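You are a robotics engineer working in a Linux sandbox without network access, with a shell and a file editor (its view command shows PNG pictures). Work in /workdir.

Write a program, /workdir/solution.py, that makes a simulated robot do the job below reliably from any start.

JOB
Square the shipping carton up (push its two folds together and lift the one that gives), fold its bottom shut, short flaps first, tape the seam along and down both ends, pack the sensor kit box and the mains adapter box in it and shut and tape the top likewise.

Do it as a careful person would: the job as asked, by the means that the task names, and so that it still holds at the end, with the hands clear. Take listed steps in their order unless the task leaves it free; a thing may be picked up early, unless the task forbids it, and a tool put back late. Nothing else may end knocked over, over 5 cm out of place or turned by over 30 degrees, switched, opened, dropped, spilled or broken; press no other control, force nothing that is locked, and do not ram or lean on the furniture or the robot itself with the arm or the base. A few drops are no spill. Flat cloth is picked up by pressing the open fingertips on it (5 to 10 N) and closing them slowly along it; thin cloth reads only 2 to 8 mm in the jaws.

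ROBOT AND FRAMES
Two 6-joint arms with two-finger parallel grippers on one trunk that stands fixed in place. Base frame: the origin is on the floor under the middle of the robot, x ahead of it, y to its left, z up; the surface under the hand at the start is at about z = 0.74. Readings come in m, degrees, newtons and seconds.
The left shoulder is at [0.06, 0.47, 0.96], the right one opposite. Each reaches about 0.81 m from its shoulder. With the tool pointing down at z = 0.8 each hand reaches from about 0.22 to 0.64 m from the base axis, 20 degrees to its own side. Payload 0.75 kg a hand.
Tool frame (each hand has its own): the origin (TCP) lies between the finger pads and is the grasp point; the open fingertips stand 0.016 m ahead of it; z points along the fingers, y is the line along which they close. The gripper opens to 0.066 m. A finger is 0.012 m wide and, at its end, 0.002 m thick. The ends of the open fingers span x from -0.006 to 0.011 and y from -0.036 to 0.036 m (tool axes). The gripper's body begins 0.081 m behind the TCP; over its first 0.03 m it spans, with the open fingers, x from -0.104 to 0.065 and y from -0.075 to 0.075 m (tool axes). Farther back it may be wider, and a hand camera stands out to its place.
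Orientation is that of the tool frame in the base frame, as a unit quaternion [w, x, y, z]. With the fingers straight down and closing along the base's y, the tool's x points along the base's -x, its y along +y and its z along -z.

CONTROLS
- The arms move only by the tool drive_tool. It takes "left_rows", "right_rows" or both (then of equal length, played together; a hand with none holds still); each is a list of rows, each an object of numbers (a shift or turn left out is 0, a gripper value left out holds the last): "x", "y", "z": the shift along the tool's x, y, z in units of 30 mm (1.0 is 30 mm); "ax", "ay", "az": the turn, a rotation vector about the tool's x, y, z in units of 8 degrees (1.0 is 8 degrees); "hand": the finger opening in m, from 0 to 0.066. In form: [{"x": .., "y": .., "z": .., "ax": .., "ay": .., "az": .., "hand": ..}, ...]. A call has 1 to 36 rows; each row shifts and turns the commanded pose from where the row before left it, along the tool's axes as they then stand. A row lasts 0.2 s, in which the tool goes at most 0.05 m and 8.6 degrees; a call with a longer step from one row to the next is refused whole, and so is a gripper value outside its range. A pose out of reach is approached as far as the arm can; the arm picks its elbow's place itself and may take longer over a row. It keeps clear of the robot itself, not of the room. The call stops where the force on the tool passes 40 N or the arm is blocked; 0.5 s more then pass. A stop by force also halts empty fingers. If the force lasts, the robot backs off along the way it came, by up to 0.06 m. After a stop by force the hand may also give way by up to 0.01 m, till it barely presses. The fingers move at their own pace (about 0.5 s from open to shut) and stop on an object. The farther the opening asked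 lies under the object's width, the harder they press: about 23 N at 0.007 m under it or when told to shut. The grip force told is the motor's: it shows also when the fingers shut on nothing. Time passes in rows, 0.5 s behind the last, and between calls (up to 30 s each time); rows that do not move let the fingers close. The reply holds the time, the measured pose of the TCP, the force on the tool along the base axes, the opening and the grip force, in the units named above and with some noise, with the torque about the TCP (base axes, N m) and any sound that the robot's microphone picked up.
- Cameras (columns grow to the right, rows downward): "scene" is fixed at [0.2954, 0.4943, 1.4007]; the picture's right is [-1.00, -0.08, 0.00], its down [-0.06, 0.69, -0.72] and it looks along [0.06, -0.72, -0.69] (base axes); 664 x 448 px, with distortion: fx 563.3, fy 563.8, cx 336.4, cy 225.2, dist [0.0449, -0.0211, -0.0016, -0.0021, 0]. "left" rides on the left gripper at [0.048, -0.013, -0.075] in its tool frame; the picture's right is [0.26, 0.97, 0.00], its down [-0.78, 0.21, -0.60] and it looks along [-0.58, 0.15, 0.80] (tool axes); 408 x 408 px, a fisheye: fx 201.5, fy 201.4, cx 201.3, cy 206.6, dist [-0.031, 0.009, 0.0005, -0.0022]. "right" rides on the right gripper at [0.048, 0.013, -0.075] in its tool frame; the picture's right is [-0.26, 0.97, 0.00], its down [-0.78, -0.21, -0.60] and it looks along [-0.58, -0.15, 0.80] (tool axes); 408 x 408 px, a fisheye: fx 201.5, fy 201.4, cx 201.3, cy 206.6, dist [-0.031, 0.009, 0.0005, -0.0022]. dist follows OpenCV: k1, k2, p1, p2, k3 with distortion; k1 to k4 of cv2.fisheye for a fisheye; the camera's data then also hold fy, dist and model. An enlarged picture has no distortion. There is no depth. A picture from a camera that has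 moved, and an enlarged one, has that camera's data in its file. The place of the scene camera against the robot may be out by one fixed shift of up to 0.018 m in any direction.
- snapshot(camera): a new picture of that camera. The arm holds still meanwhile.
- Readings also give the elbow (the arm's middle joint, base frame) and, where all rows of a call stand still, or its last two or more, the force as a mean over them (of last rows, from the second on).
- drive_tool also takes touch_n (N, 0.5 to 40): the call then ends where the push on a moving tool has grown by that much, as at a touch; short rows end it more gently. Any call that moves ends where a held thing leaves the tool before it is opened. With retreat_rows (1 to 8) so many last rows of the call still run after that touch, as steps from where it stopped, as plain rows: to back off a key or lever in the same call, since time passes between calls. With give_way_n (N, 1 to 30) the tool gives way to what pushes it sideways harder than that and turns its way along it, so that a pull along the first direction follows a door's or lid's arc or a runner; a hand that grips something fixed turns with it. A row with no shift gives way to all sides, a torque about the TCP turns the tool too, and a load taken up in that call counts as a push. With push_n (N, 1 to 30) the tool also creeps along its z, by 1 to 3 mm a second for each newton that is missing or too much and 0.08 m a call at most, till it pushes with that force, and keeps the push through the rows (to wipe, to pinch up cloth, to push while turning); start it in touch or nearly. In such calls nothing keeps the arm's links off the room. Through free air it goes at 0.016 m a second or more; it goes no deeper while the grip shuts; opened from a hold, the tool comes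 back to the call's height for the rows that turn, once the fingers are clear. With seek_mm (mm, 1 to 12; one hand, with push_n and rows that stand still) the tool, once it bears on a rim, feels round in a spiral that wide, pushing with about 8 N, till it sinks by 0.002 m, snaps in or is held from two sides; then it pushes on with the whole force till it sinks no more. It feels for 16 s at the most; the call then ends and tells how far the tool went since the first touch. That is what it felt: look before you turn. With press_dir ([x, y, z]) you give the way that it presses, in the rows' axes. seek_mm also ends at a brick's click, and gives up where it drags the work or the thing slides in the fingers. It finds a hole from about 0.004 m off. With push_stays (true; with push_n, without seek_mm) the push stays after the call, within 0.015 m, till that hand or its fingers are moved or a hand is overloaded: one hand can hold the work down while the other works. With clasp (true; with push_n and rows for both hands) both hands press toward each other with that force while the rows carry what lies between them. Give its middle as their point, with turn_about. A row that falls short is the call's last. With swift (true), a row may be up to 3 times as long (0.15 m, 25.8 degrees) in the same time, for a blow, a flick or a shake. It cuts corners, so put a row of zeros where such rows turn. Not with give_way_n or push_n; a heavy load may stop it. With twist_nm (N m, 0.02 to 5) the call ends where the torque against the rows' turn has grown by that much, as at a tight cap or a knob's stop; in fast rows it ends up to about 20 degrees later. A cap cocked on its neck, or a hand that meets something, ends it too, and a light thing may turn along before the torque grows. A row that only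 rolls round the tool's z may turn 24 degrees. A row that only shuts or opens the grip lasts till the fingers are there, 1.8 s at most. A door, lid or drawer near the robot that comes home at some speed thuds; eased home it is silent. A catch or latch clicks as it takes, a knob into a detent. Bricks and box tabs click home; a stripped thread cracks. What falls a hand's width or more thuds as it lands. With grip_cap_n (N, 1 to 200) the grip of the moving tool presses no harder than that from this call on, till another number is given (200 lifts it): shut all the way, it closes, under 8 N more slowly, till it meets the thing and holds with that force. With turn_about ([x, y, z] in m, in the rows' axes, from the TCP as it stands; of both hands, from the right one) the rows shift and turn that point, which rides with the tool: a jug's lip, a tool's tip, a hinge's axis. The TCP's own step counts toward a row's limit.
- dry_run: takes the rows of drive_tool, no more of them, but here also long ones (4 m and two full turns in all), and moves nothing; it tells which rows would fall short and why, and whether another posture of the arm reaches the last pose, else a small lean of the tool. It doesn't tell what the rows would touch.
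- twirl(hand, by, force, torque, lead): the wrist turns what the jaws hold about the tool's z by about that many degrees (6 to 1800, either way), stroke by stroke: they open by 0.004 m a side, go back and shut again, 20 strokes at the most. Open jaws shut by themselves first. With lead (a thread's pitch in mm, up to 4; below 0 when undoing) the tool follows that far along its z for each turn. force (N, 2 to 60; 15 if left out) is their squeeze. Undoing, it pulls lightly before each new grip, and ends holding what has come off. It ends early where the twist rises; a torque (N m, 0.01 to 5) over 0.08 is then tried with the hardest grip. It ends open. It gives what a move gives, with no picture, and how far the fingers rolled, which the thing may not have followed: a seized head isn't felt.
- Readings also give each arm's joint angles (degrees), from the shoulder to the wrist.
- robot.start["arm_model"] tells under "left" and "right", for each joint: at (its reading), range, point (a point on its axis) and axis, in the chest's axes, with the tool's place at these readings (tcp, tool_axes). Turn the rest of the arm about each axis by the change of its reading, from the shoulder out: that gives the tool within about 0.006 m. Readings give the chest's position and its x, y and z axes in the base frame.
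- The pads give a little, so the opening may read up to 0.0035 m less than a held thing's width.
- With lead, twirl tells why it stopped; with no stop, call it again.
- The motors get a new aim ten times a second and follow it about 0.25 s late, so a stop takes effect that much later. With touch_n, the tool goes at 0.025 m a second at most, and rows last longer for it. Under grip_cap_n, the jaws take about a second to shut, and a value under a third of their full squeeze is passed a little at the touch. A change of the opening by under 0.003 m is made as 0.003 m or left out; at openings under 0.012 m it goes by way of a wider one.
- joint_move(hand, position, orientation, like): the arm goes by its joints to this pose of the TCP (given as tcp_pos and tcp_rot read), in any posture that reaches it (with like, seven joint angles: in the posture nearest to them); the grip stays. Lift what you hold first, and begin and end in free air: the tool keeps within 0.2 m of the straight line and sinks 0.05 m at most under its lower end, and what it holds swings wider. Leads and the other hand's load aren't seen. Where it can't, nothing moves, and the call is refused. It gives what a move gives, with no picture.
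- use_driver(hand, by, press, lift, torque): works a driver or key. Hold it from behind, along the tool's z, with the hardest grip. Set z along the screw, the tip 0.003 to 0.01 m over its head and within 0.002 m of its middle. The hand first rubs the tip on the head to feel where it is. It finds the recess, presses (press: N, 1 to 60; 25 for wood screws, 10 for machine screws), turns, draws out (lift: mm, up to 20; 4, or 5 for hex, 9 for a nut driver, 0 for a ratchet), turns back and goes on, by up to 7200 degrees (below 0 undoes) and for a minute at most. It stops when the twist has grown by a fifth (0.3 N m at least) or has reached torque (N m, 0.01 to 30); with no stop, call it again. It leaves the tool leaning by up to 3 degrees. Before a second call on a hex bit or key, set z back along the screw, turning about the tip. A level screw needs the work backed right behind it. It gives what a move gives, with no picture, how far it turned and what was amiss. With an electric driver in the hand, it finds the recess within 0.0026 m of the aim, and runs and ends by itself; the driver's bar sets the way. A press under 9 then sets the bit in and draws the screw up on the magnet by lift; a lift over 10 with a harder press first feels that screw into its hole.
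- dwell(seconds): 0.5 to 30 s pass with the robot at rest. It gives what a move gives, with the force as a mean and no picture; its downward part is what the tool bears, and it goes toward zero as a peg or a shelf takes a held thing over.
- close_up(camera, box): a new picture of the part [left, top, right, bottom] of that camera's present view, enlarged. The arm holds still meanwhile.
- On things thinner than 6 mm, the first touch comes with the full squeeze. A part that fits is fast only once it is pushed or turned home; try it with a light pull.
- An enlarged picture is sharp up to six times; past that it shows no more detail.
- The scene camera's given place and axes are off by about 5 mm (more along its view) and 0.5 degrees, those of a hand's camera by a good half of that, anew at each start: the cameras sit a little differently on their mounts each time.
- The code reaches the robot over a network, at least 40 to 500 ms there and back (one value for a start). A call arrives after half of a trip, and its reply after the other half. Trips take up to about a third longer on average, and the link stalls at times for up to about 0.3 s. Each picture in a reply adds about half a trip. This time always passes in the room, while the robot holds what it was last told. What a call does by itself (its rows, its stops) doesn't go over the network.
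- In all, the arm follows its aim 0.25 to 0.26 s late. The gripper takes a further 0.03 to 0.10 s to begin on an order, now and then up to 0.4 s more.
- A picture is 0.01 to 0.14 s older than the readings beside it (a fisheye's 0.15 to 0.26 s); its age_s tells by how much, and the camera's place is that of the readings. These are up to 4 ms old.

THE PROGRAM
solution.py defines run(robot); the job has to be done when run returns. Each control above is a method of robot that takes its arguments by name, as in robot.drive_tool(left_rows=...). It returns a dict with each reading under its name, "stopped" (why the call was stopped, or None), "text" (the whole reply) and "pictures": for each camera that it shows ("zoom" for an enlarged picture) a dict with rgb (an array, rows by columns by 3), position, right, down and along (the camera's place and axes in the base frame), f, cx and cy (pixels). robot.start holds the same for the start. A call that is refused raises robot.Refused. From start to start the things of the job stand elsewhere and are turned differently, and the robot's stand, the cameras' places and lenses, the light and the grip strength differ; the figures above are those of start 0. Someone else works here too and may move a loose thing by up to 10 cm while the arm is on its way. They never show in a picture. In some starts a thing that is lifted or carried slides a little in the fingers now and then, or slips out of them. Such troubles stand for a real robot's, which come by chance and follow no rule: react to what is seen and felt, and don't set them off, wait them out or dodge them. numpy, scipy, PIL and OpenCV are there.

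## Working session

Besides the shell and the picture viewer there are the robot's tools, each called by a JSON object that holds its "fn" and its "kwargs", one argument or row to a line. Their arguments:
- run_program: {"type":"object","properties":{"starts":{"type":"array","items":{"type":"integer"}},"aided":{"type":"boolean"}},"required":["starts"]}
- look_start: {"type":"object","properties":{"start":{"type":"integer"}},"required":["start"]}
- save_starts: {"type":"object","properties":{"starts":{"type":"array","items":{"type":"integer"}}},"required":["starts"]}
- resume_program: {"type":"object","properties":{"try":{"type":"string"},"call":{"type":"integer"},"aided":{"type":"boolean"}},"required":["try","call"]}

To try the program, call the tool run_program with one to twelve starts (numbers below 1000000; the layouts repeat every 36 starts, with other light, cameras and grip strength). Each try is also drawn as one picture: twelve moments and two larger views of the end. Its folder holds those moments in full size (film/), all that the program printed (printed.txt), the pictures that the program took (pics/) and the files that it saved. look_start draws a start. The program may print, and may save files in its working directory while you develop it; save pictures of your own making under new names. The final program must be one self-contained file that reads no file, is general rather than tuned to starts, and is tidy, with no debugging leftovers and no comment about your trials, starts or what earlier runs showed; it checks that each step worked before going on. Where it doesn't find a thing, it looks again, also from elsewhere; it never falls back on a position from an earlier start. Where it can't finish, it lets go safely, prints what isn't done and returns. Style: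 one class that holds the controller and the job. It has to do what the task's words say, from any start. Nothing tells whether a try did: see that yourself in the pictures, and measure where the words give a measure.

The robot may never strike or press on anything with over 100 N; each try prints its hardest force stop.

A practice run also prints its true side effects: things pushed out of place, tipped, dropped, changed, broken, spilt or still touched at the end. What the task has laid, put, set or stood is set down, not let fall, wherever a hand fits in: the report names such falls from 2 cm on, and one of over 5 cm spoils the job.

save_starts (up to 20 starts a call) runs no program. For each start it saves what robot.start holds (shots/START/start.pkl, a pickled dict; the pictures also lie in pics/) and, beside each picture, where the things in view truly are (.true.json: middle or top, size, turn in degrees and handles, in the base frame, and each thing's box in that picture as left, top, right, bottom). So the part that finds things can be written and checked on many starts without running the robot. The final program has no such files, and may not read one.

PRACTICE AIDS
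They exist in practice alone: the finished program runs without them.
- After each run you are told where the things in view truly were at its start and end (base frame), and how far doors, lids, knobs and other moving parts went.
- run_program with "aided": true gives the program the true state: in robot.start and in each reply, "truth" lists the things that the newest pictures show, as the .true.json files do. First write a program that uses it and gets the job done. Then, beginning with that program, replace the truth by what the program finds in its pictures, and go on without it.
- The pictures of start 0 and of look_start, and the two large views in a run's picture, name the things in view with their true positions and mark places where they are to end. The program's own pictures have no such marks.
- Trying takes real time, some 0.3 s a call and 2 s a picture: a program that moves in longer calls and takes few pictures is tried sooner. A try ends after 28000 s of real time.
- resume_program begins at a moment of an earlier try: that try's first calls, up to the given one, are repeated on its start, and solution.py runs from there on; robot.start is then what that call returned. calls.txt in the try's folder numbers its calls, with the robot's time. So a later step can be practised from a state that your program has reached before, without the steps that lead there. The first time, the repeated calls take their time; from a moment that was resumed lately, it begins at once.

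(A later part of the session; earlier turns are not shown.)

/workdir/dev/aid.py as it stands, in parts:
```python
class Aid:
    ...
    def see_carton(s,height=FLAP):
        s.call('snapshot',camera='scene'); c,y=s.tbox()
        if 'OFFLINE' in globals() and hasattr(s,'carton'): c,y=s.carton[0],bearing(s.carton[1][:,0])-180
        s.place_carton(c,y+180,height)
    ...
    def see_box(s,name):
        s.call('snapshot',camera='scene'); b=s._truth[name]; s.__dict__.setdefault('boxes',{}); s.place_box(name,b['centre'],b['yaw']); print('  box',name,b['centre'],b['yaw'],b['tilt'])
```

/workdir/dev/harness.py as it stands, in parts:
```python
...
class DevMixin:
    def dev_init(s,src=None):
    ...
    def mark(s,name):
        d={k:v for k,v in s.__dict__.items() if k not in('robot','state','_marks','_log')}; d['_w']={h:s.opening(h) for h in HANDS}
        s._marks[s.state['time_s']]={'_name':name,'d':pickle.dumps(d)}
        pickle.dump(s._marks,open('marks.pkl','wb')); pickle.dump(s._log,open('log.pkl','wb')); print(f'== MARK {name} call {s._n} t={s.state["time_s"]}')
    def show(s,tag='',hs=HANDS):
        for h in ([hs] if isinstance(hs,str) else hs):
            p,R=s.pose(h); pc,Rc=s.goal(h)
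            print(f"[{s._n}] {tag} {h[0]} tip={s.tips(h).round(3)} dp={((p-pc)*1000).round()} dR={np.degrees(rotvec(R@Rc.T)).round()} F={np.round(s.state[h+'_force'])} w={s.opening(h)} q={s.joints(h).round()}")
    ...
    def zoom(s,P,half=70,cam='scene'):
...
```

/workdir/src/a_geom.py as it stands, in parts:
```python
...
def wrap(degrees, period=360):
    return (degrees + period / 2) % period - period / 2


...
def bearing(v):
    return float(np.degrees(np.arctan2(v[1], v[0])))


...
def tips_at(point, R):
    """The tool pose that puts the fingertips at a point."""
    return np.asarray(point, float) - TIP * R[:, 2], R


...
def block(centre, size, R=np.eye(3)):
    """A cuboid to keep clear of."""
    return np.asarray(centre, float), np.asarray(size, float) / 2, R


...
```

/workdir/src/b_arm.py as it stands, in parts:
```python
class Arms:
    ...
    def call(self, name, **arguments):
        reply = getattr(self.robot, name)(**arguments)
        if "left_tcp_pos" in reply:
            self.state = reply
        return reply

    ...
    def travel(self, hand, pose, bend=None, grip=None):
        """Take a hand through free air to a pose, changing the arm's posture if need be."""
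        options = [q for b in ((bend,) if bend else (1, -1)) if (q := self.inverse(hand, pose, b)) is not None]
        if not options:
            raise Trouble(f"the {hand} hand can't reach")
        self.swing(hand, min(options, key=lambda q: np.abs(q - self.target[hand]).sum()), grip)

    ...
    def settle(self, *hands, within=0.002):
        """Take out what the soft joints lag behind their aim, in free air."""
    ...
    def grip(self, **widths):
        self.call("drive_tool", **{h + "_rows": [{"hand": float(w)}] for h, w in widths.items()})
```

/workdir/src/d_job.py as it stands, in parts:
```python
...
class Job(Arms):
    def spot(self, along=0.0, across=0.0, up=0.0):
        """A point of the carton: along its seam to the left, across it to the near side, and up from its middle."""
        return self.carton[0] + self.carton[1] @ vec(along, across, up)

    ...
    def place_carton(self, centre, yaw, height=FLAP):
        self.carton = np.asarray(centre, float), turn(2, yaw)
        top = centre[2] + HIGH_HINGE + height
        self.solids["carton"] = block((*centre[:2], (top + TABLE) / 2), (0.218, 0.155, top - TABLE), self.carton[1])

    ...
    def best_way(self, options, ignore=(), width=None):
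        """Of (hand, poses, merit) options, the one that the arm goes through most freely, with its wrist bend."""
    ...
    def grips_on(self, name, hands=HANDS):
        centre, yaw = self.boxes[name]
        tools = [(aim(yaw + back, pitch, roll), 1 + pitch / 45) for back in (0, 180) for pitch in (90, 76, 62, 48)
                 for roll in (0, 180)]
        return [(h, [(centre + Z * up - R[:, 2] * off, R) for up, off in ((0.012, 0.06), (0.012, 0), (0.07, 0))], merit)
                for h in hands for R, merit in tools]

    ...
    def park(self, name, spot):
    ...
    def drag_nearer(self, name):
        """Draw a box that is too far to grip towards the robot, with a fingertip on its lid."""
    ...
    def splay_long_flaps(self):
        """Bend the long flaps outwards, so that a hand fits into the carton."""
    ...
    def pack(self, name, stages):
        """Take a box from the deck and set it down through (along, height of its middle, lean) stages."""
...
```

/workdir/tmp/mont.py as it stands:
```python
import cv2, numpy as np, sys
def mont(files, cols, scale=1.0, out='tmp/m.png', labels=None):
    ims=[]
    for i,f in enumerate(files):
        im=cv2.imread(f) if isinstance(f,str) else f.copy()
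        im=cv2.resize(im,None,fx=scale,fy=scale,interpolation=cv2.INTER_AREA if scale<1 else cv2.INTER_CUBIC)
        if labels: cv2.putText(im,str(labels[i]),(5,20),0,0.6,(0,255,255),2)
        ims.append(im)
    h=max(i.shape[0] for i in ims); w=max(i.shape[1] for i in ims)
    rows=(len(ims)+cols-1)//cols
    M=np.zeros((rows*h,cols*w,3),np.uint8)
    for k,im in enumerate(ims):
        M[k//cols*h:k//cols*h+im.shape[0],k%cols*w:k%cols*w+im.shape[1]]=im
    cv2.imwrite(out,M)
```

```bash
cd /workdir && ls runs | tail -20; cat runs/054_start9/printed.txt | head -60; cat dev/lib.py | head -120
```

```text
035_start9
036_start9
037_start9
038_start9
039_start9
040_start9
041_start9
042_start9
043_start9
044_start9
045_start9
046_start9
047_start9
048_start9
049_start9
050_start9
051_start9
052_start9
053_start9
054_start9
restored parkedA 492.3 492.8
  box sensor kit box [0.573, 0.093, 0.76] 121.0 0
[283] parked wall 92 bot L99 R101 F91 B90 top L0 R0 F-1 B1 c=[ 0.392 -0.003  0.792] yaw=-89 tilt=90
[283] parked l tip=[ 0.083 -0.01   0.856] dp=[0. 0. 3.] dR=[-0. -0.  0.] F=[ 1. -0.  1.] w=0.0306 q=[  76.   35.   79.   28.   74. -114.]
[283] parked r tip=[ 0.3   -0.35   1.004] dp=[-0. -0.  4.] dR=[ 0. -0.  0.] F=[0. 0. 0.] w=0.05 q=[ 27. -17. 115.   0.  81.  26.]
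  box sensor kit box [0.574, 0.09, 0.76] 121.0 0
== MARK parked call 286 t=554.9
[298] splayed wall 92 bot L99 R101 F91 B90 top L0 R0 F-57 B-52 c=[ 0.39  -0.001  0.792] yaw=-83 tilt=90
[298] splayed l tip=[0.278 0.016 0.877] dp=[ 9. -1.  9.] dR=[-1. -1.  1.] F=[ 4. -1.  9.] w=0.0 q=[ 56.  17. 110.  49.  26. -73.]
[298] splayed r tip=[ 0.507 -0.014  0.874] dp=[-7.  7.  7.] dR=[ 0. -0.  1.] F=[-9. -4.  7.] w=0.0 q=[ 36.  48.  57.  37.  58. -71.]
[300]  wall 92 bot L99 R101 F91 B90 top L0 R0 F-28 B-25 c=[ 0.39  -0.001  0.792] yaw=-83 tilt=90
== MARK splayed call 300 t=580.2
[315] lower wall 92 bot L99 R99 F91 B90 top L0 R0 F-28 B-25 c=[ 0.39  -0.001  0.792] yaw=-83 tilt=90
[315] lower l tip=[ 0.396 -0.035  0.823] dp=[0. 1. 4.] dR=[-1. -0.  0.] F=[ 1. -1.  1.] w=0.0492 q=[56. 45. 66.  2. 50. 63.]
[315] lower r tip=[ 0.297 -0.354  0.998] dp=[-3. -4. -2.] dR=[-0.  0. -0.] F=[2. 0. 0.] w=0.0 q=[ 26. -17. 116.  -0.  81.  26.]
[317] lower wall 92 bot L99 R99 F91 B90 top L0 R0 F-28 B-25 c=[ 0.39  -0.001  0.792] yaw=-83 tilt=90
[317] lower l tip=[ 0.399 -0.052  0.787] dp=[1. 1. 3.] dR=[-0. -0.  0.] F=[-4.  7.  1.] w=0.0492 q=[56. 51. 61.  2. 48. 64.]
[317] lower r tip=[ 0.297 -0.354  0.998] dp=[-3. -4. -2.] dR=[-0.  0. -0.] F=[2. 0. 0.] w=0.0 q=[ 26. -17. 116.  -0.  81.  26.]
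  box mains adapter box [0.395, -0.052, 0.77] 8.0 3
== MARK A call 320 t=621.5
Traceback (most recent call last):
  File "solution.py", line 16, in run
    d.pack(K,[(-0.015,0.96,14),(0.0,0.87,5),(0.015,0.82,0),(0.015,0.787,0),(0.0,0.784,0),(0.0,0.768,0)]); d.see_box(K); d.see_box(A); d.mark('K'); d.zoom(d.spot(),90)
    ~~~~~~^^^^^^^^^^^^^^^^^^^^^^^^^^^^^^^^^^^^^^^^^^^^^^^^^^^^^^^^^^^^^^^^^^^^^^^^^^^^^^^^^^^^^^^^^^^^^^
  File "<string>", line 242, in pack
  File "<string>", line 159, in pick
TypeError: cannot unpack non-iterable NoneType object
import numpy as np, cv2, pickle, os, json
from scipy.spatial.transform import Rotation as Rot
np.set_printoptions(precision=4,suppress=True,linewidth=200)
A=np.array
def unit(v):
    v=A(v,float); return v/np.linalg.norm(v)
def q2R(q): return Rot.from_quat([q[1],q[2],q[3],q[0]]).as_matrix()
def R2q(R):
    q=Rot.from_matrix(R).as_quat(); return [float(q[3]),float(q[0]),float(q[1]),float(q[2])]
def rv(axis,deg): return Rot.from_rotvec(unit(axis)*np.radians(deg)).as_matrix()
def logR(R): return Rot.from_matrix(R).as_rotvec()
def expR(v): return Rot.from_rotvec(v).as_matrix()
def frame(z,y=None,x=None):
    z=unit(z)
    if y is not None:
        x=unit(np.cross(y,z))
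    else:
        x=unit(A(x,float)-z*np.dot(x,z))
    return np.column_stack([x,np.cross(z,x),z])
DOWN=frame([0,0,-1],y=[0,1,0])
X,Y,Z=np.eye(3)
# arm: ViperX-like
def fk(side,q):
    s=1 if side=='left' else -1
    q=np.radians(q)
    R=rv(Z,np.degrees(-s*q[0])); p=A([0.06,0.47*s,0.96])
    R=R@expR(Y*q[1]); p=p+R@A([0.06,0,0.3]); el=p
    return R,p
class Chain:
    def __init__(s,m,chest=(0,0,0.96)):
        k=[0,1,3,4,5,6]
        s.at=A(m['at'])[k]; s.rng=A(m['range'])[k]; s.pt=A(m['point'])[k]+chest; s.ax=A([unit(a) for a in A(m['axis'])[k]])
        s.tcp=A(m['tcp'])+chest; u,_,vt=np.linalg.svd(A(m['tool_axes']).T); s.R=u@vt
    def fk(s,q,full=False):
        R=np.eye(3); t=np.zeros(3); pts=[];axs=[]
        for i in range(6):
            pts.append(R@s.pt[i]+t); axs.append(R@s.ax[i])
            Ri=expR(s.ax[i]*np.radians(q[i]-s.at[i]))
            t=t+R@(s.pt[i]-Ri@s.pt[i]); R=R@Ri
        p=R@s.tcp+t
        if full: return p,R@s.R,A(pts),A(axs)
        return p,R@s.R
    def jac(s,q):
        p,R,pts,axs=s.fk(q,True)
        return np.vstack([np.cross(axs,p-pts).T,axs.T])
    def ik(s,p,R,q0,it=60):
        q=A(q0,float)
        for _ in range(it):
            pp,RR,pts,axs=s.fk(q,True)
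            e=np.r_[p-pp,0.2*logR(R@RR.T)]
            if np.linalg.norm(e)<1e-5: break
            J=np.vstack([np.cross(axs,pp-pts).T,0.2*axs.T])
            d=J.T@np.linalg.solve(J@J.T+1e-5*np.eye(6),e)
            d*=min(1,0.3/np.abs(d).max())
            q=np.clip(q+np.degrees(d),s.rng[:,0],s.rng[:,1])
        return q,np.linalg.norm(e)
def project(cam,P):
    P=np.atleast_2d(P)-A(cam['position']); M=A([cam['right'],cam['down'],cam['along']]); c=P@M.T
    f=cam['f']; fy=cam.get('fy',f); mod=cam.get('model')
    if mod=='fisheye':
        r=np.hypot(c[:,0],c[:,1])+1e-12; th=np.arctan2(r,c[:,2]); k=cam['dist']
        d=th*(1+k[0]*th**2+k[1]*th**4+k[2]*th**6+k[3]*th**8); x=c[:,0]/r*d; y=c[:,1]/r*d
    else:
        x=c[:,0]/c[:,2]; y=c[:,1]/c[:,2]
        if mod=='radial':
            k1,k2,p1,p2,k3=cam['dist']; r2=x*x+y*y; g=1+k1*r2+k2*r2**2+k3*r2**3
            x,y=x*g+2*p1*x*y+p2*(r2+2*x*x), y*g+p1*(r2+2*y*y)+2*p2*x*y
    return np.column_stack([cam['cx']+f*x,cam['cy']+fy*y])
def rays(cam,uv):
    uv=np.atleast_2d(A(uv,float)); f=cam['f']; fy=cam.get('fy',f); mod=cam.get('model')
    x=(uv[:,0]-cam['cx'])/f; y=(uv[:,1]-cam['cy'])/fy
    if mod=='fisheye':
        d=np.hypot(x,y)+1e-12; th=d.copy(); k=cam['dist']
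        for _ in range(8): th=d/(1+k[0]*th**2+k[1]*th**4+k[2]*th**6+k[3]*th**8)
        c=np.column_stack([x/d*np.sin(th),y/d*np.sin(th),np.cos(th)])
    else:
        if mod=='radial':
            k1,k2,p1,p2,k3=cam['dist']; x0,y0=x.copy(),y.copy()
            for _ in range(8):
                r2=x*x+y*y; g=1+k1*r2+k2*r2**2+k3*r2**3
                x,y=(x0-2*p1*x*y-p2*(r2+2*x*x))/g,(y0-p1*(r2+2*y*y)-2*p2*x*y)/g
        c=np.column_stack([x,y,np.ones_like(x)]); c/=np.linalg.norm(c,axis=1)[:,None]
    return c@A([cam['right'],cam['down'],cam['along']])
def onplane(cam,uv,z):
    d=rays(cam,uv); o=A(cam['position']); return o+d*((z-o[2])/d[:,2])[:,None]
def loadpic(path):
    c=json.load(open(path[:-4]+'.json')); c['rgb']=cv2.imread(path)[:,:,::-1].copy(); return c
class Dev:
    def __init__(s,robot):
        s.rb=robot; s.r=robot.start; s.truth={}; s.n=0; s.note(s.r)
        s.cmd={h:s.pose(h) for h in ('left','right')}
        m=pickle.load(open('/workdir/shots/0/start.pkl','rb'))['arm_model']; s.ch={h:Chain(m[h]) for h in m}
    def note(s,r):
        if 'left_tcp_pos' in r: s.r=r
        for t in r.get('truth',[]) or []: s.truth[t['name']]=t
        return r
    def call(s,name,**k):
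        s.n+=1
        r=s.note(getattr(s.rb,name)(**k))
        ex=[l for l in r['text'].split('\n') if not l.startswith(('time_s','left_','right_','chest','left joints allow','right joints allow','stops so far')) and name not in ('close_up','snapshot','dry_run')]
        if ex: print(f'  !![{s.n}]',' / '.join(ex)[:400])
        return r
    def jmove(s,h,p,R,like=None):
        k={} if like is None else {'like':[float(v) for v in np.insert(A(like,float),2,0)]}
        r=s.call('joint_move',hand=h,position=[float(v) for v in p],orientation=R2q(R),**k); s.cmd[h]=(A(p,float),R); return r
    def pose(s,h): return A(s.r[h+'_tcp_pos']),q2R(s.r[h+'_tcp_rot'])
    def q(s,h): return A(s.r[h+'_joint angles'])[[0,1,3,4,5,6]]
    def show(s,tag='',hs=('left','right')):
        for h in hs:
            p,R=s.pose(h); pc,Rc=s.cmd[h]
            print(f"[{s.n}] {tag} {h[0]} tip={(p+R[:,2]*0.016).round(4)} dp={((p-pc)*1000).round()} dR={np.degrees(logR(R@Rc.T)).round()} F={np.round(s.r[h+'_force'])} w={s.r[h+'_grip_width']} q={s.q(h).round()}")
    def rows(s,start,poses):
        p,R=start; out=[]
        for p2,R2 in poses:
            d=R.T@(p2-p)/0.03; a=np.degrees(logR(R.T@R2))/8
            out.append(dict(x=float(d[0]),y=float(d[1]),z=float(d[2]),ax=float(a[0]),ay=float(a[1]),az=float(a[2]))); p,R=p2,R2
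        return out
    def move(s,left=None,right=None,step=0.03,ang=7,grip=None,n=None,**kw):
        """left/right: (p,R) or list of (p,R)"""
        way={h:([t] if isinstance(t,tuple) else list(t)) for h,t in (('left',left),('right',right)) if t is not None}
```

```bash
cd /workdir && for r in 019 021 037 040; do echo "=== $r"; tail -n 60 runs/${r}_*/solution.py | cut -c1-260; done
```

```text
=== 019
import sys; sys.path.insert(0,'/workdir/dev')
from lib import *
def run(robot):
    d=Dev(robot)
    x=0.445; yl=-0.058+0.105; yh=-0.058-0.105
    RL=aim(-90,52,90)
    print(best_ik(d.ch['left'],*tip([x,yl,0.75],RL)))
    def arc(th,r=0.15,el=None,dz=-0.003):
        t=np.radians(th); el=el or np.interp(th,[0,60,110],[80,80,90])
        return tip([x,yh-r*np.cos(t),0.745+r*np.sin(t)+dz],aim(90,el))
    goto(d,'left',*tip([x-0.02,yl+0.015,0.83],RL),grip={'left':0.0})
    goto(d,'right',*tip([x,yh-0.175,0.83],aim(90,80)),grip={'right':0.03})
    d.snap('scene')
    d.move(left=tip([x-0.02,yl+0.015,0.76],RL),right=tip([x,yh-0.175,0.76],aim(90,80)))
    d.move(left=tip([x-0.02,yl+0.015,0.735],RL),right=tip([x,yh-0.175,0.735],aim(90,80)),step=0.005); d.show('down')
    d.move(right=tip([x,yh-0.175,0.75],aim(90,80)),step=0.005); d.show('up',['right'])
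    d.move(right=tip([x,yh-0.14,0.747],aim(90,80)),step=0.005); d.show('touch')
    d.move(left=tip([x-0.02,yl-0.01,0.735],RL),right=arc(0,0.125,dz=0.002),step=0.005); d.show('push'); print(ang(d))
    d.snap('left')
    for th,r in ((8,0.125),(15,0.125),(22,0.125),(30,0.13),(45,0.14),(60,0.14)):
        d.move(right=[arc(th,r)],step=0.006); cur=th; d.show(f'th{th}'); print(ang(d))
    d.snap('scene'); d.snap('right')
    p,R=d.cmd['right']
    d.move(right=(p+[0,-0.10,0.02],R),step=0.01); d.show('off'); d.snap('scene'); print(ang(d))
    d.call('dwell',seconds=10); print(ang(d))
=== 021
import sys; sys.path.insert(0,'/workdir/dev')
from lib import *
def run(robot):
    d=Dev(robot)
    d.cmd['left']=tip([0.425,0.037,0.735],aim(-90,52,90))
    t=np.radians(55); d.cmd['right']=tip([0.455,-0.158-0.16*np.cos(t),0.742+0.16*np.sin(t)],aim(90,80))
    d.snap('scene')
    p,R=d.cmd['right']; d.move(right=(p+[0,-0.05,0.04],R)); d.show('off',['right']); print(ang(d))
    p,R=d.cmd['left']; d.move(left=[(p+[0,0.03,0.02],R),(p+[0,0.08,0.14],R)]); print(ang(d))
    c=A([0.46,-0.064]); z=0.845
    def hands(c,z,gap,roll,el=0):
        return dict(left=tip([c[0],c[1]+gap,z],aim(-90,el,roll)),right=tip([c[0],c[1]-gap,z],aim(90,el,-roll)))
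    H=hands(c,0.88,0.2,90)
    goto2(d,{'left':(*H['left'],[29,47,103,-64,-76,-63]),'right':(*H['right'],[15,44,112,-76,-84,-67])},grip={'left':0.05,'right':0.05}); d.show('pre'); d.snap('scene'); print(ang(d))
    d.move(**hands(c,0.86,0.16,90),step=0.01); d.show('in'); print(ang(d))
    d.move(**hands(c,0.85,0.12,90),step=0.01); d.show('in'); print(ang(d))
    d.move(**hands(c,0.85,0.092,90),step=0.005); d.show('clasp'); print(ang(d)); d.snap('scene'); d.snap('left')
    d.move(**hands(c,0.93,0.092,90),step=0.01); d.show('lift'); print(ang(d))
    d.move(**hands(c,0.93,0.092,0),ang=5); d.show('roll'); d.snap('scene'); print(ang(d))
=== 037
for f in ('src/a_geom','src/b_arm','dev/harness'): exec(open(f'/workdir/{f}.py').read())
class D(DevMixin,Arms): pass
def run(robot):
    d=D(robot); d.dev_init('031'); d.fl()
    def frame():
        c,yaw=d.tbox(); c[2]=0.9135; t=heading(yaw+180); return c,t,np.cross(Z,t)
    c,t,w=frame()
    def arc(n,half,phi,r,off):
        a=np.radians(phi); along=Z*np.cos(a)-n*np.sin(a); face=n*np.cos(a)+Z*np.sin(a)
        return c+n*half+along*r+face*off,-face
    def guard():
        if max(np.linalg.norm(d.state[h+'_force']) for h in HANDS)>28: raise Trouble('force')
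    d.solids['carton']=block((c[0],c[1],0.866),(0.215,0.155,0.252),turn(2,bearing(t)))
    n={'left':t,'right':-t}
    def tool(h,tau): return rotation(np.cross(Z,n[h])*np.radians(tau))@aim(bearing(-w),72)
    def inner(h,P,tau,width):
        R=tool(h,tau); y=R[:,1]*np.sign(R[:,1]@n[h]); return tips_at(P-w*0.035+y*(width/2+0.001),R)
    plan=((0,22),(25,20),(50,16),(75,12),(100,8),(122,8))
    W={h:[inner(h,arc(n[h],0.106,0,0.045,0.035)[0],22,0.066)]+[inner(h,arc(n[h],0.106,a,0.045,0.005)[0],tau,0.066) for a,tau in plan] for h in HANDS}
    for h in HANDS: W[h].append(tips_at(c+n[h]*0.104-w*0.035-Z*0.026,tool(h,8)))
    b={h:d.posture(h,W[h]) for h in HANDS}; print(b)
    S={'N':flap_block(c+Z*0.0035,w,0.0715,0.21,0),'M':flap_block(c+Z*0.0035,-w,0.0715,0.21,0)}
    for h in HANDS: print(h,[d.gaps(h,p,S,b[h][0],0.066) for p in W[h]])
    for h in HANDS: d.travel(h,W[h][0],b[h][0],grip=0.066)
    d.settle(*HANDS); d.show('in')
    for k,(a,tau) in enumerate(plan):
        d.go(0.01,**{h:W[h][k+1] for h in HANDS},push={h:5*arc(n[h],0,min(a,90),0,0)[1] for h in HANDS}); guard(); d.fl(a)
    d.show('down'); d.zoom(c,110); d.mark('down')
    P0={h:W[h][-2] for h in HANDS}
    for f,g in ((0.33,0.046),(0.66,0.027),(1,0.008)):
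        d.go(0.01,**{h:blend(P0[h],W[h][-1],f) for h in HANDS},grip={h:g for h in HANDS}); d.fl(g); guard()
    d.show('pinch'); d.zoom(c,110); d.mark('pinch')
    d.go(0.01,**{h:P0[h] for h in HANDS},grip={h:0.066 for h in HANDS},push={h:0*Z for h in HANDS}); d.fl('open')
    d.go(**{h:(P0[h][0]+Z*0.07+n[h]*0.03,P0[h][1]) for h in HANDS}); d.fl('up'); d.zoom(c,110); d.mark('short')
    c,t,w=frame(); c[2]=0.9165
    n={'left':w,'right':-w}; R={'left':aim(bearing(-t)+10,55),'right':aim(bearing(t)-25,55)}; sh={'left':t*0.01,'right':-t*0.01}
    ang=(0,20,40,60,80,92)
    W={h:[tips_at(arc(n[h],0.0715,0,0.058,0.035)[0]+sh[h],R[h])]+[tips_at(arc(n[h],0.0715,a,0.058,0.008)[0]+sh[h]*(1+a/90),R[h]) for a in ang] for h in HANDS}
    b={h:d.posture(h,W[h]) for h in HANDS}; print(b)
    for h in HANDS: d.travel(h,W[h][0],b[h][0],grip=0)
    d.settle(*HANDS)
    for k,a in enumerate(ang):
        d.go(0.01,**{h:W[h][k+1] for h in HANDS},push={h:5*arc(n[h],0,a,0,0)[1] for h in HANDS}); d.fl(a); guard()
    d.show('shut'); d.zoom(c,110); d.mark('shut')
    d.go(0.012,**{h:[W[h][-3],(W[h][-4][0]+n[h]*0.02+Z*0.04,R[h])] for h in HANDS},push={h:0*Z for h in HANDS}); d.fl('free'); d.zoom(c,110); d.mark('free')
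=== 040
for f in ('src/a_geom','src/b_arm','src/d_job','dev/harness','dev/aid'): exec(open(f'/workdir/{f}.py').read())
class D(Aid,DevMixin,Job): pass
def run(robot):
    d=D(robot); d.dev_init('037'); d.see_carton(); t,w=d.carton[1].T[:2]
    n={'left':t,'right':-t}
    d.go(0.01,**{h:tips_at(d.spot(SIDE[h]*0.104,-0.035,0.0465-0.024),d.goal(h)[1]) for h in HANDS}); d.grip(left=0.004,right=0.004); d.note('pinch')
    c0,R0=d.carton; c1=vec(0.40,-0.13,c0[2]); dy=wrap(125-bearing(t))
    ways={h:[(c0+(c1-c0)*f+turn(2,dy*f)@(d.goal(h)[0]-c0),turn(2,dy*f)@d.goal(h)[1]) for f in np.linspace(0.1,1,10)] for h in HANDS}
    d.go(0.012,push={h:0*Z for h in HANDS},**ways); d.note('turned'); d.place_carton(c1,125)
    d.grip(left=0.066,right=0.066); d.see_carton(); t,w=d.carton[1].T[:2]
    d.go(**{h:[(d.goal(h)[0]+Z*0.07+t*SIDE[h]*0.02,d.goal(h)[1]),(d.goal(h)[0]+Z*0.13+t*SIDE[h]*0.08,d.goal(h)[1])] for h in HANDS}); d.fl(); d.mark('turned')
    d.see_carton(); d.find_gun()
    d.fold_long_flaps(); d.fl(); d.mark('tent')
    d.see_carton(0.055); t,w=d.carton[1].T[:2]
    d.travel('left',tips_at(d.spot(0.1,-0.03,0.2),aim(bearing(-t),50)))
    d.take_gun(); d.true_roller(); d.mark('gun')
    RL=aim(bearing(-t),50)
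    L=[tips_at(d.spot(0.01,0,u),RL) for u in (0.13,0.09,0.052)]
    d.approach({'left':L},grip=0.06); d.go(0.01,left=L[1]); d.go(0.008,left=L[2],push={'left':-14*Z}); d.note('held'); d.see_carton(0.005)
    W=[d.roller_at(-0.16,0.0,-20),d.roller_at(-0.12,0.065,-20),d.roller_at(0.12,0.065,35),d.roller_at(0.12,0,52)]
    d.approach({'right':W}); d.true_roller(); d.zoom(d.spot(-0.1,0,0.08),130); d.call('snapshot',camera='left'); d.mark('ready')
```

```bash
cd /workdir && for r in 041 043 050 051; do echo "=== $r"; tail -n 60 runs/${r}_*/solution.py | cut -c1-300; done; ls runs/054_start9 runs/054_start9/film runs/054_start9/pics; cat tmp/v.py tmp/f.py
```

```text
=== 041
for f in ('src/a_geom','src/b_arm','src/d_job','dev/harness','dev/aid'): exec(open(f'/workdir/{f}.py').read())
class D(Aid,DevMixin,Job): pass
def run(robot):
    d=D(robot); d.dev_init('040'); d.find_gun()
    d.see_carton(0.055); t,w=d.carton[1].T[:2]
    d.travel('left',tips_at(d.spot(0.1,-0.03,0.2),aim(bearing(-t),50)))
    d.take_gun(); d.true_roller(); d.show('gun','right'); d.zoom(d.pose('right')[0],90); d.mark('gun')
    RL=aim(bearing(-t),50)
    L=[tips_at(d.spot(0.01,0,u),RL) for u in (0.13,0.09,0.052)]
    d.approach({'left':L},grip=0.06); d.go(0.01,left=L[1]); d.go(0.008,left=L[2],push={'left':-12*Z}); d.note('held'); d.see_carton(0.005)
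    W=[d.roller_at(-0.16,0.0,-20),d.roller_at(-0.12,0.065,-20),d.roller_at(0.12,0.065,35),d.roller_at(0.12,0,52)]
    d.approach({'right':W}); d.true_roller(); d.zoom(d.spot(-0.1,0,0.08),130); d.call('snapshot',camera='left'); d.mark('ready')
=== 043
for f in ('src/a_geom','src/b_arm','src/d_job','dev/harness','dev/aid'): exec(open(f'/workdir/{f}.py').read())
class D(Aid,DevMixin,Job): pass
def run(robot):
    d=D(robot); d.dev_init('041'); t,w=d.carton[1].T[:2]
    def to(s,u,lean,f,pace=0.006):
        d.go(pace,right=d.roller_at(s+0.004,u-0.004,lean,0.004),push={'right':f[0]*t+f[1]*Z}); print(s,u,lean,f,end=''); d.true_roller()
    to(-0.135,0.002,-20,(0,0)); to(-0.1205,0.002,-20,(2.5,0))
    to(-0.1205,0.05,-20,(2.5,3)); to(-0.1205,0.07,-20,(0.5,4)); d.zoom(d.spot(-0.11,0,0.05),50,'left')
    to(-0.10,0.072,-15,(3,1));  to(-0.095,0.0645,-10,(3,-5)); to(-0.07,0.0645,0,(3,-6)); d.fl(); d.zoom(d.spot(-0.09,0,0.05),50,'left')
    to(-0.04,0.0645,15,(3,-6)); d.fl(); d.zoom(d.spot(-0.09,0,0.03),70); d.zoom(d.spot(-0.05,0,0.05),70,'left'); d.mark('half')
    p,R=d.goal('left'); d.go(0.012,left=(p+Z*0.03,R),push={'left':0*Z}); d.fl('left up'); d.zoom(d.spot(-0.0,0,0.05),110); d.mark('leftup')
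=== 050
for f in ('src/a_geom','src/b_arm','src/d_job','dev/harness','dev/aid'): exec(open(f'/workdir/{f}.py').read())
class D(Aid,DevMixin,Job): pass
def run(robot):
    d=D(robot); d.dev_init('043'); t,w=d.carton[1].T[:2]
    def to(s,u,lean,f,pace=0.006):
        d.go(pace,right=d.roller_at(s+0.003,u-0.004,lean,0.002),push={'right':f[0]*t+f[1]*Z}); print(s,u,lean,f,end=''); d.true_roller()
    RL=aim(bearing(-t)-48,45)
    W=[tips_at(d.spot(0.055,-0.052,u),RL) for u in (0.085,0.052)]
    d.go(0.015,left=[tips_at(d.spot(0.07,-0.03,0.1),d.goal('left')[1]),W[0]],grip={'left':0}); d.settle('left')
    d.go(0.008,left=W[1],push={'left':-11*Z}); d.note('side')
    to(0.07,0.0645,28,(0.5,-5)); to(0.10,0.0645,38,(0.5,-4)); to(0.115,0.06,46,(0,-2)); to(0.121,0.048,53,(-1,-1))
    to(0.1205,0.044,56,(-5,-1)); to(0.1205,0.02,57,(-5.5,0)); to(0.1205,0.0,57,(-5.5,0)); d.fl(); d.mark('down')
    for l in (49,42):
        to(0.1205,0.0,l,(-4,0)); 
    to(0.15,0.0,40,(0,0)); to(0.18,0.04,40,(0,0)); d.fl(); d.mark('off')
    d.shift(0.015,left=Z*0.05-w*0.02); d.travel('left',tips_at(d.spot(0.2,-0.1,0.12),aim(bearing(-t)-20,35)))
    d.return_gun(); d.mark('taped')
    d.see_carton(0.005); d.travel('left',tips_at(d.spot(0.2,0,0.05),aim(bearing(-t),30)),grip=0.066); d.zoom(d.spot(0.1,0,0.02),90,'left')
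    d.carry((0.39,0.0),90); d.note('carried'); d.see_carton(0.005); d.mark('carried')
    d.shift(left=Z*0.03+Y*0.03,right=Z*0.03-Y*0.03)
    W,P=max((d.clasp_way(vec(0.39,0.0,0.7925),90,(0,r),180,vec(0,0,-0.018),(8,-8)) for r in (180,-180)),key=lambda o:min(d.posture(h,o[0][h])[1] for h in HANDS))
    d.approach(W,0.05)
    for k in range(1,len(P)):
        d.go(0.012,push=P[k],**{h:W[h][k] for h in HANDS})
        if k in (1,3,7,11,13): d.note(k)
    d.place_carton(vec(0.39,0.0,0.7925),90); d.fl(); d.mark('flipped'); d.zoom(d.spot(),110)
    p,R=d.pose('left')
    for z in (0.86,0.85,0.84,0.83):
      pass
=== 051
for f in ('src/a_geom','src/b_arm','src/d_job','dev/harness','dev/aid'): exec(open(f'/workdir/{f}.py').read())
class D(Aid,DevMixin,Job): pass
def run(robot):
    d=D(robot); d.dev_init('050'); K,A=BOXES
    d.shift(left=Z*0.1+Y*0.03,right=Z*0.1-Y*0.03)
    d.travel('right',tips_at(vec(0.3,-0.35,1.0),aim(0,90)))
    d.travel('left',tips_at(vec(0.1,0.08,0.9),aim(0,90)),grip=0.066); d.settle('left'); d.show('over','left')
    print(d.call('dry_run',left_rows=[{'z':0.33}]*9)['text'][:900]); d.call('snapshot',camera='left')
    d.see_box(K); d.see_box(A); d.mark('look')
    d.park(A,vec(0.10,0.08,0.85)); d.see_box(A); d.call('snapshot',camera='left'); d.mark('parkedA')
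    print(d.best_way(d.grips_on(K),[K],0.066))
runs/054_start9:
calls.txt
film
film.png
log.pkl
marks.pkl
pics
printed.txt
solution.py

runs/054_start9/film:
00_492s.png
01_493s.png
02_512s.png
03_551s.png
04_555s.png
05_556s.png
06_577s.png
07_581s.png
08_585s.png
09_615s.png
10_622s.png
11_622s.png

runs/054_start9/pics:
321_scene.json
321_scene.png
329_scene.json
329_scene.png
346_scene.json
346_scene.png
349_scene.json
349_scene.png
350_scene.json
350_scene.png
361_scene.json
361_scene.png
363_scene.json
363_scene.png
365_scene.json
365_scene.png
376_left.json
376_left.png
378_scene.json
378_scene.png
380_scene.json
380_scene.png
383_scene.json
383_scene.png
import sys,glob,os; sys.path.insert(0,'/workdir/tmp')
from mont import mont
# usage: v.py run pattern cols scale [slice]
run=sorted(glob.glob(f'/workdir/runs/{sys.argv[1]}*'))[-1]
pats=sys.argv[2].split(',')
f=sorted({x for p in pats for x in glob.glob(f'{run}/pics/*{p}*.png') if not os.path.basename(x).startswith('000')})
if len(sys.argv)>5: f=eval('f['+sys.argv[5]+']')
mont(f,int(sys.argv[3]),float(sys.argv[4]),'/workdir/tmp/m.png',[os.path.basename(x)[:-4] for x in f]); print(len(f))
import cv2,glob,numpy as np,sys
f=sorted(glob.glob(sorted(glob.glob(f'/workdir/runs/{sys.argv[1]}*'))[-1]+'/film/*.png'))
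idx=eval(sys.argv[2]); x0,y0,x1,y1=eval(sys.argv[3]); sc=float(sys.argv[4]); cols=int(sys.argv[5])
ims=[]
for i in idx:
    im=cv2.resize(cv2.imread(f[i])[y0:y1,x0:x1],None,fx=sc,fy=sc,interpolation=cv2.INTER_CUBIC); cv2.putText(im,f[i].split('/')[-1][:-4],(4,16),0,0.55,(0,255,255),2); ims.append(im)
while len(ims)%cols: ims.append(ims[0]*0)
cv2.imwrite('/workdir/tmp/m.png',np.vstack([np.hstack(ims[i:i+cols]) for i in range(0,len(ims),cols)]))
```

```bash
cd /workdir && python3 tmp/f.py 054 "[1,2,3,4,6,9]" "(0,0,664,448)" 0.8 3; cat runs/054_start9/calls.txt | sed -n 258,290p | cut -c1-200
```

```text
258 492.3 s drive_tool
259 492.8 s snapshot
260 500.2 s drive_tool
261 501.6 s drive_tool
262 503.0 s drive_tool
263 504.4 s drive_tool
264 506.3 s drive_tool
265 509.7 s drive_tool
266 511.7 s drive_tool
267 512.1 s snapshot
268 520.4 s drive_tool
269 521.8 s drive_tool
270 523.1 s drive_tool
271 525.1 s drive_tool
272 526.4 s drive_tool
273 527.8 s drive_tool
274 529.1 s drive_tool
275 530.4 s drive_tool
276 531.8 s drive_tool
277 533.7 s drive_tool
278 542.1 s drive_tool
279 545.7 s drive_tool
280 547.1 s drive_tool
281 548.4 s drive_tool
282 550.9 s drive_tool
283 551.4 s snapshot
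284 553.0 s drive_tool
285 554.9 s drive_tool
286 555.5 s snapshot
287 556.1 s snapshot
288 560.2 s drive_tool
289 564.1 s drive_tool
290 565.5 s drive_tool
```

View /workdir/tmp/m.png

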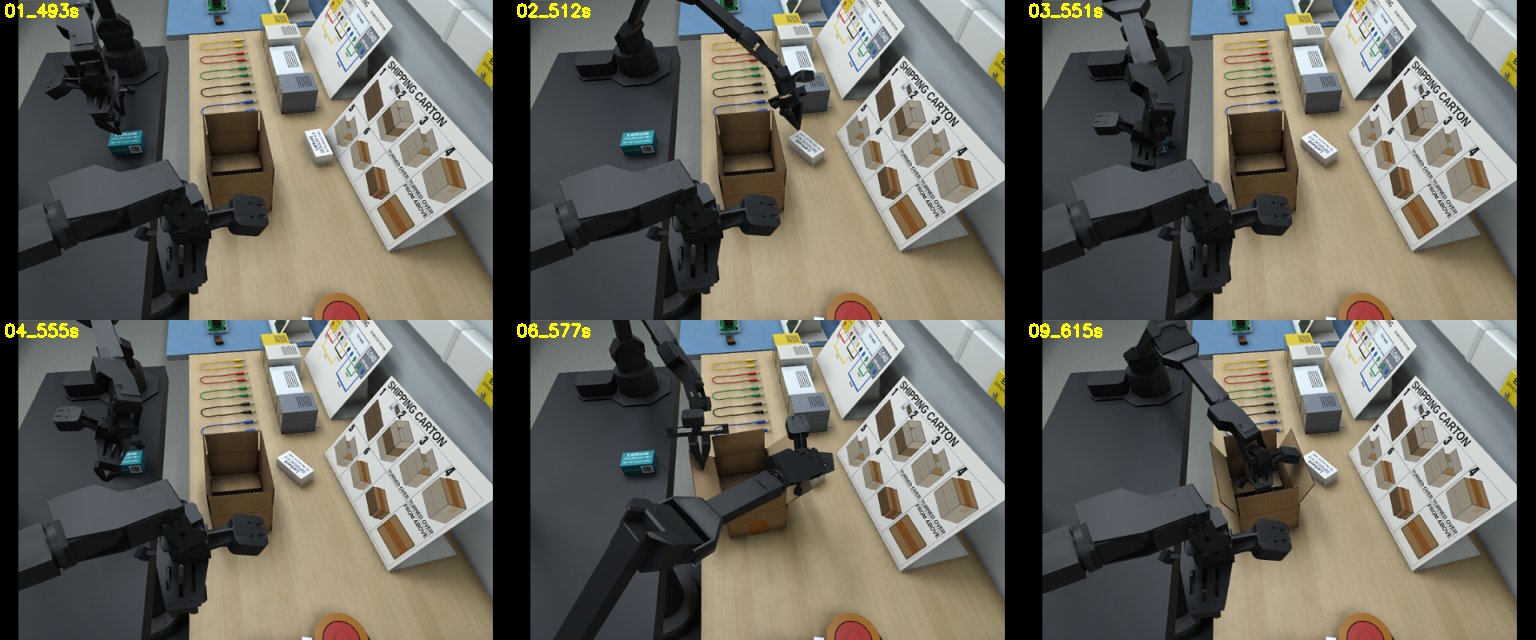

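```bash
cd /workdir && cat > solution.py <<'E'
for f in ('src/a_geom','src/b_arm','src/d_job','dev/harness','dev/aid'): exec(open(f'/workdir/{f}.py').read())
class D(Aid,DevMixin,Job): pass
def run(robot):
    d=D(robot); d.dev_init('051'); K,A=BOXES
    d.solids['load']=block((0.66,0.4,0.8),(0.2,0.22,0.12))
    d.drag_nearer(K); d.see_box(K); d.mark('dragged')
    hand, way, bend = d.best_way(d.grips_on(K), [K], 0.066); print(hand,bend,way[1])
    d.travel(hand, way[0], bend, 0.066); d.settle(hand); d.show('hover',hand); d.call('snapshot',camera=hand); d.mark('hover')
    d.go(0.012, **{hand: way[1]}); d.settle(hand); d.show('down',hand); d.call('snapshot',camera=hand); d.zoom(d.boxes[K][0],50)
    d.grip(**{hand: 0.03}); d.show('grip',hand); d.call('snapshot',camera=hand); d.zoom(d.boxes[K][0],50); d.see_box(K)
    d.go(0.012, **{hand: way[2]}); d.show('up',hand); d.see_box(K); d.call('snapshot',camera=hand)
E
```

```text
(no output)
```

{"fn": "resume_program", "kwargs": {
  "try": "051_start9",
  "call": 259,
  "aided": true
}}

```text
start 9: the program ran to its end; ended at 538 s after 28 calls; force stops 0; side effects: pk node is still touched; pk adapter is still touched; picture: runs/055_start9/film.png
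truly, at the start (base frame, m): sensor kit box middle [0.631, 0.087, 0.76], turned 86.0 degrees; shipping carton inside top [0.406, -0.058, 0.818], turned -90.0 degrees; mains adapter box middle [0.5, 0.184, 0.76], turned 149.0 degrees; shipping carton back bottom flap middle [0.36, -0.208, 0.751], turned to 0.0 degrees (shut 90.0, open 0.0); shipping carton left bottom flap middle [0.366, -0.028, 0.748], turned to 0.0 degrees (shut 90.0, open 0.0); shipping carton front bottom flap middle [0.361, -0.058, 0.742], turned to 0.0 degrees (shut 90.0, open 0.0); blue patch lead middle [0.363, 0.322, 0.743]; shipping carton right bottom flap middle [0.364, -0.238, 0.744], turned to -0.0 degrees (shut 90.0, open 0.0); shipping carton back wall middle [0.449, -0.209, 0.751], turned to 178.0 degrees (shut 90.0, open 0.0); shipping carton left wall middle [0.45, -0.029, 0.748], turned to 2.0 degrees (shut 90.0, open 0.0); blue patch plug middle [0.472, 0.298, 0.746], turned -90.0 degrees; shipping carton right wall middle [0.449, -0.239, 0.744], turned to 2.0 degrees (shut 90.0, open 0.0); blue patch plug middle [0.472, 0.346, 0.746], turned -90.0 degrees; shipping carton left top flap middle [0.535, -0.029, 0.748], turned to 0.0 degrees (shut 90.0, open 0.0); shipping carton back top flap middle [0.538, -0.209, 0.751], turned to 0.0 degrees (shut 90.0, open 0.0); shipping carton front top flap middle [0.539, -0.059, 0.742], turned to 0.0 degrees (shut 90.0, open 0.0)
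truly, at the end (base frame, m): shipping carton middle [0.469, -0.004, 0.792], turned -89.0 degrees; sensor kit box middle [0.576, 0.098, 0.809], turned 126.0 degrees; mains adapter box middle [0.104, 0.088, 0.853], turned -1.0 degrees; shipping carton front top flap middle [0.47, -0.004, 0.881], turned to -1.3 degrees (shut 90.0, open 0.0); shipping carton left wall middle [0.391, 0.104, 0.792], turned to 91.6 degrees (shut 90.0, open 0.0); shipping carton front bottom flap middle [0.431, -0.004, 0.742], turned to 90.6 degrees (shut 90.0, open 0.0); shipping carton left top flap middle [0.391, 0.104, 0.877], turned to 0.0 degrees (shut 90.0, open 0.0); shipping carton left bottom flap middle [0.39, 0.067, 0.752], turned to 99.4 degrees (shut 90.0, open 0.0); blue patch plug middle [0.472, 0.298, 0.746], turned -90.0 degrees; shipping carton back bottom flap middle [0.354, -0.001, 0.742], turned to 90.5 degrees (shut 90.0, open 0.0); carton leaflet middle [0.808, -0.044, 0.873], turned -84.0 degrees; shipping carton right wall middle [0.393, -0.109, 0.792], turned to 91.6 degrees (shut 90.0, open 0.0); blue patch plug middle [0.472, 0.346, 0.746], turned -90.0 degrees; shipping carton back wall middle [0.315, -0.001, 0.792], turned to 88.4 degrees (shut 90.0, open 0.0); shipping carton right top flap middle [0.394, -0.109, 0.877], turned to 0.4 degrees (shut 90.0, open 0.0); shipping carton back top flap middle [0.316, -0.001, 0.881], turned to 1.1 degrees (shut 90.0, open 0.0)
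truly, parts that move: shipping carton back bottom flap turns from 90 (shut) to 0 (open) degrees: 0 at the start, 0 to 90.5 on the way, 90.5 at the end; shipping carton left bottom flap turns from 90 (shut) to 0 (open) degrees: 0 at the start, 0 to 99.4 on the way, 99.4 at the end; shipping carton front bottom flap turns from 90 (shut) to 0 (open) degrees: 0 at the start, 0 to 90.6 on the way, 90.6 at the end; shipping carton right bottom flap turns from 90 (shut) to 0 (open) degrees: -0 at the start, -0 to -0 on the way, -0 at the end; shipping carton back wall turns from 90 (shut) to 0 (open) degrees: 178 at the start, 88.4 to 178 on the way, 88.4 at the end; shipping carton left wall turns from 90 (shut) to 0 (open) degrees: 2 at the start, 2 to 91.6 on the way, 91.6 at the end; shipping carton right wall turns from 90 (shut) to 0 (open) degrees: 2 at the start, 2 to 91.6 on the way, 91.6 at the end; shipping carton left top flap turns from 90 (shut) to 0 (open) degrees: 0 at the start, 0 to 0 on the way, 0 at the end
restored parkedA 492.3 492.8
  box sensor kit box [0.579, 0.095, 0.76] 126.0 0
== MARK dragged call 268 t=513.1
left 1 (array([0.579, 0.095, 0.772]), array([[-0.519 ,  0.809 ,  0.2759],
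       [ 0.7143,  0.5878, -0.3798],
       [-0.4695,  0.    , -0.8829]]))
[272] hover l tip=[0.567 0.112 0.812] dp=[ 0. -0.  1.] dR=[ 0. -0. -0.] F=[ 8. -4. -2.] w=0.0659 q=[ 32.  45.  70.  16.  40. -33.]
== MARK hover call 273 t=521.8
[278] down l tip=[0.582 0.089 0.756] dp=[-1. -0. -2.] dR=[ 0.  0. -0.] F=[-2.  1.  0.] w=0.0659 q=[ 33.  56.  60.  16.  39. -32.]
[281] grip l tip=[0.582 0.089 0.756] dp=[-1. -0. -2.] dR=[ 0.  0. -0.] F=[-1.  0.  0.] w=0.0536 q=[ 33.  56.  60.  16.  39. -32.]
  box sensor kit box [0.579, 0.095, 0.76] 126.0 0
[285] up l tip=[0.579 0.091 0.804] dp=[ -4.   2. -12.] dR=[ 1.  1. -0.] F=[ 1.  0. -6.] w=0.0536 q=[ 33.  51.  60.  14.  45. -29.]
  box sensor kit box [0.576, 0.098, 0.809] 126.0 1
```

```bash
cd /workdir && cat > solution.py <<'E'
for f in ('src/a_geom','src/b_arm','src/d_job','dev/harness','dev/aid'): exec(open(f'/workdir/{f}.py').read())
class D(Aid,DevMixin,Job):
    def see(d): d.see_carton(); d.place_carton(d.carton[0],90+wrap(bearing(d.carton[1][:,0])-90,180))
    def note(d,tag): d.fl(tag); d.show(tag,'left')
def run(robot):
    d=D(robot); d.dev_init('055'); K,A=BOXES
    d.park(K,vec(0.09,-0.01,0.853)); d.see_box(K)
    d.mark('parked')
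    d.see()
    d.splay_long_flaps(); d.fl(); d.mark('splayed')
    d.travel('right',tips_at(vec(0.3,-0.35,1.0),aim(0,90)))
    d.see()
    d.pack(A,[(-0.03,0.96,18),(-0.035,0.82,18),(-0.052,0.785,18)]); d.see_box(A); d.mark('A')
    d.pack(K,[(-0.015,0.96,14),(0.0,0.87,5),(0.015,0.82,0),(0.015,0.787,0),(0.0,0.784,0),(0.0,0.768,0)]); d.see_box(K); d.see_box(A); d.mark('K'); d.zoom(d.spot(),90)
E
```

```text
(no output)
```

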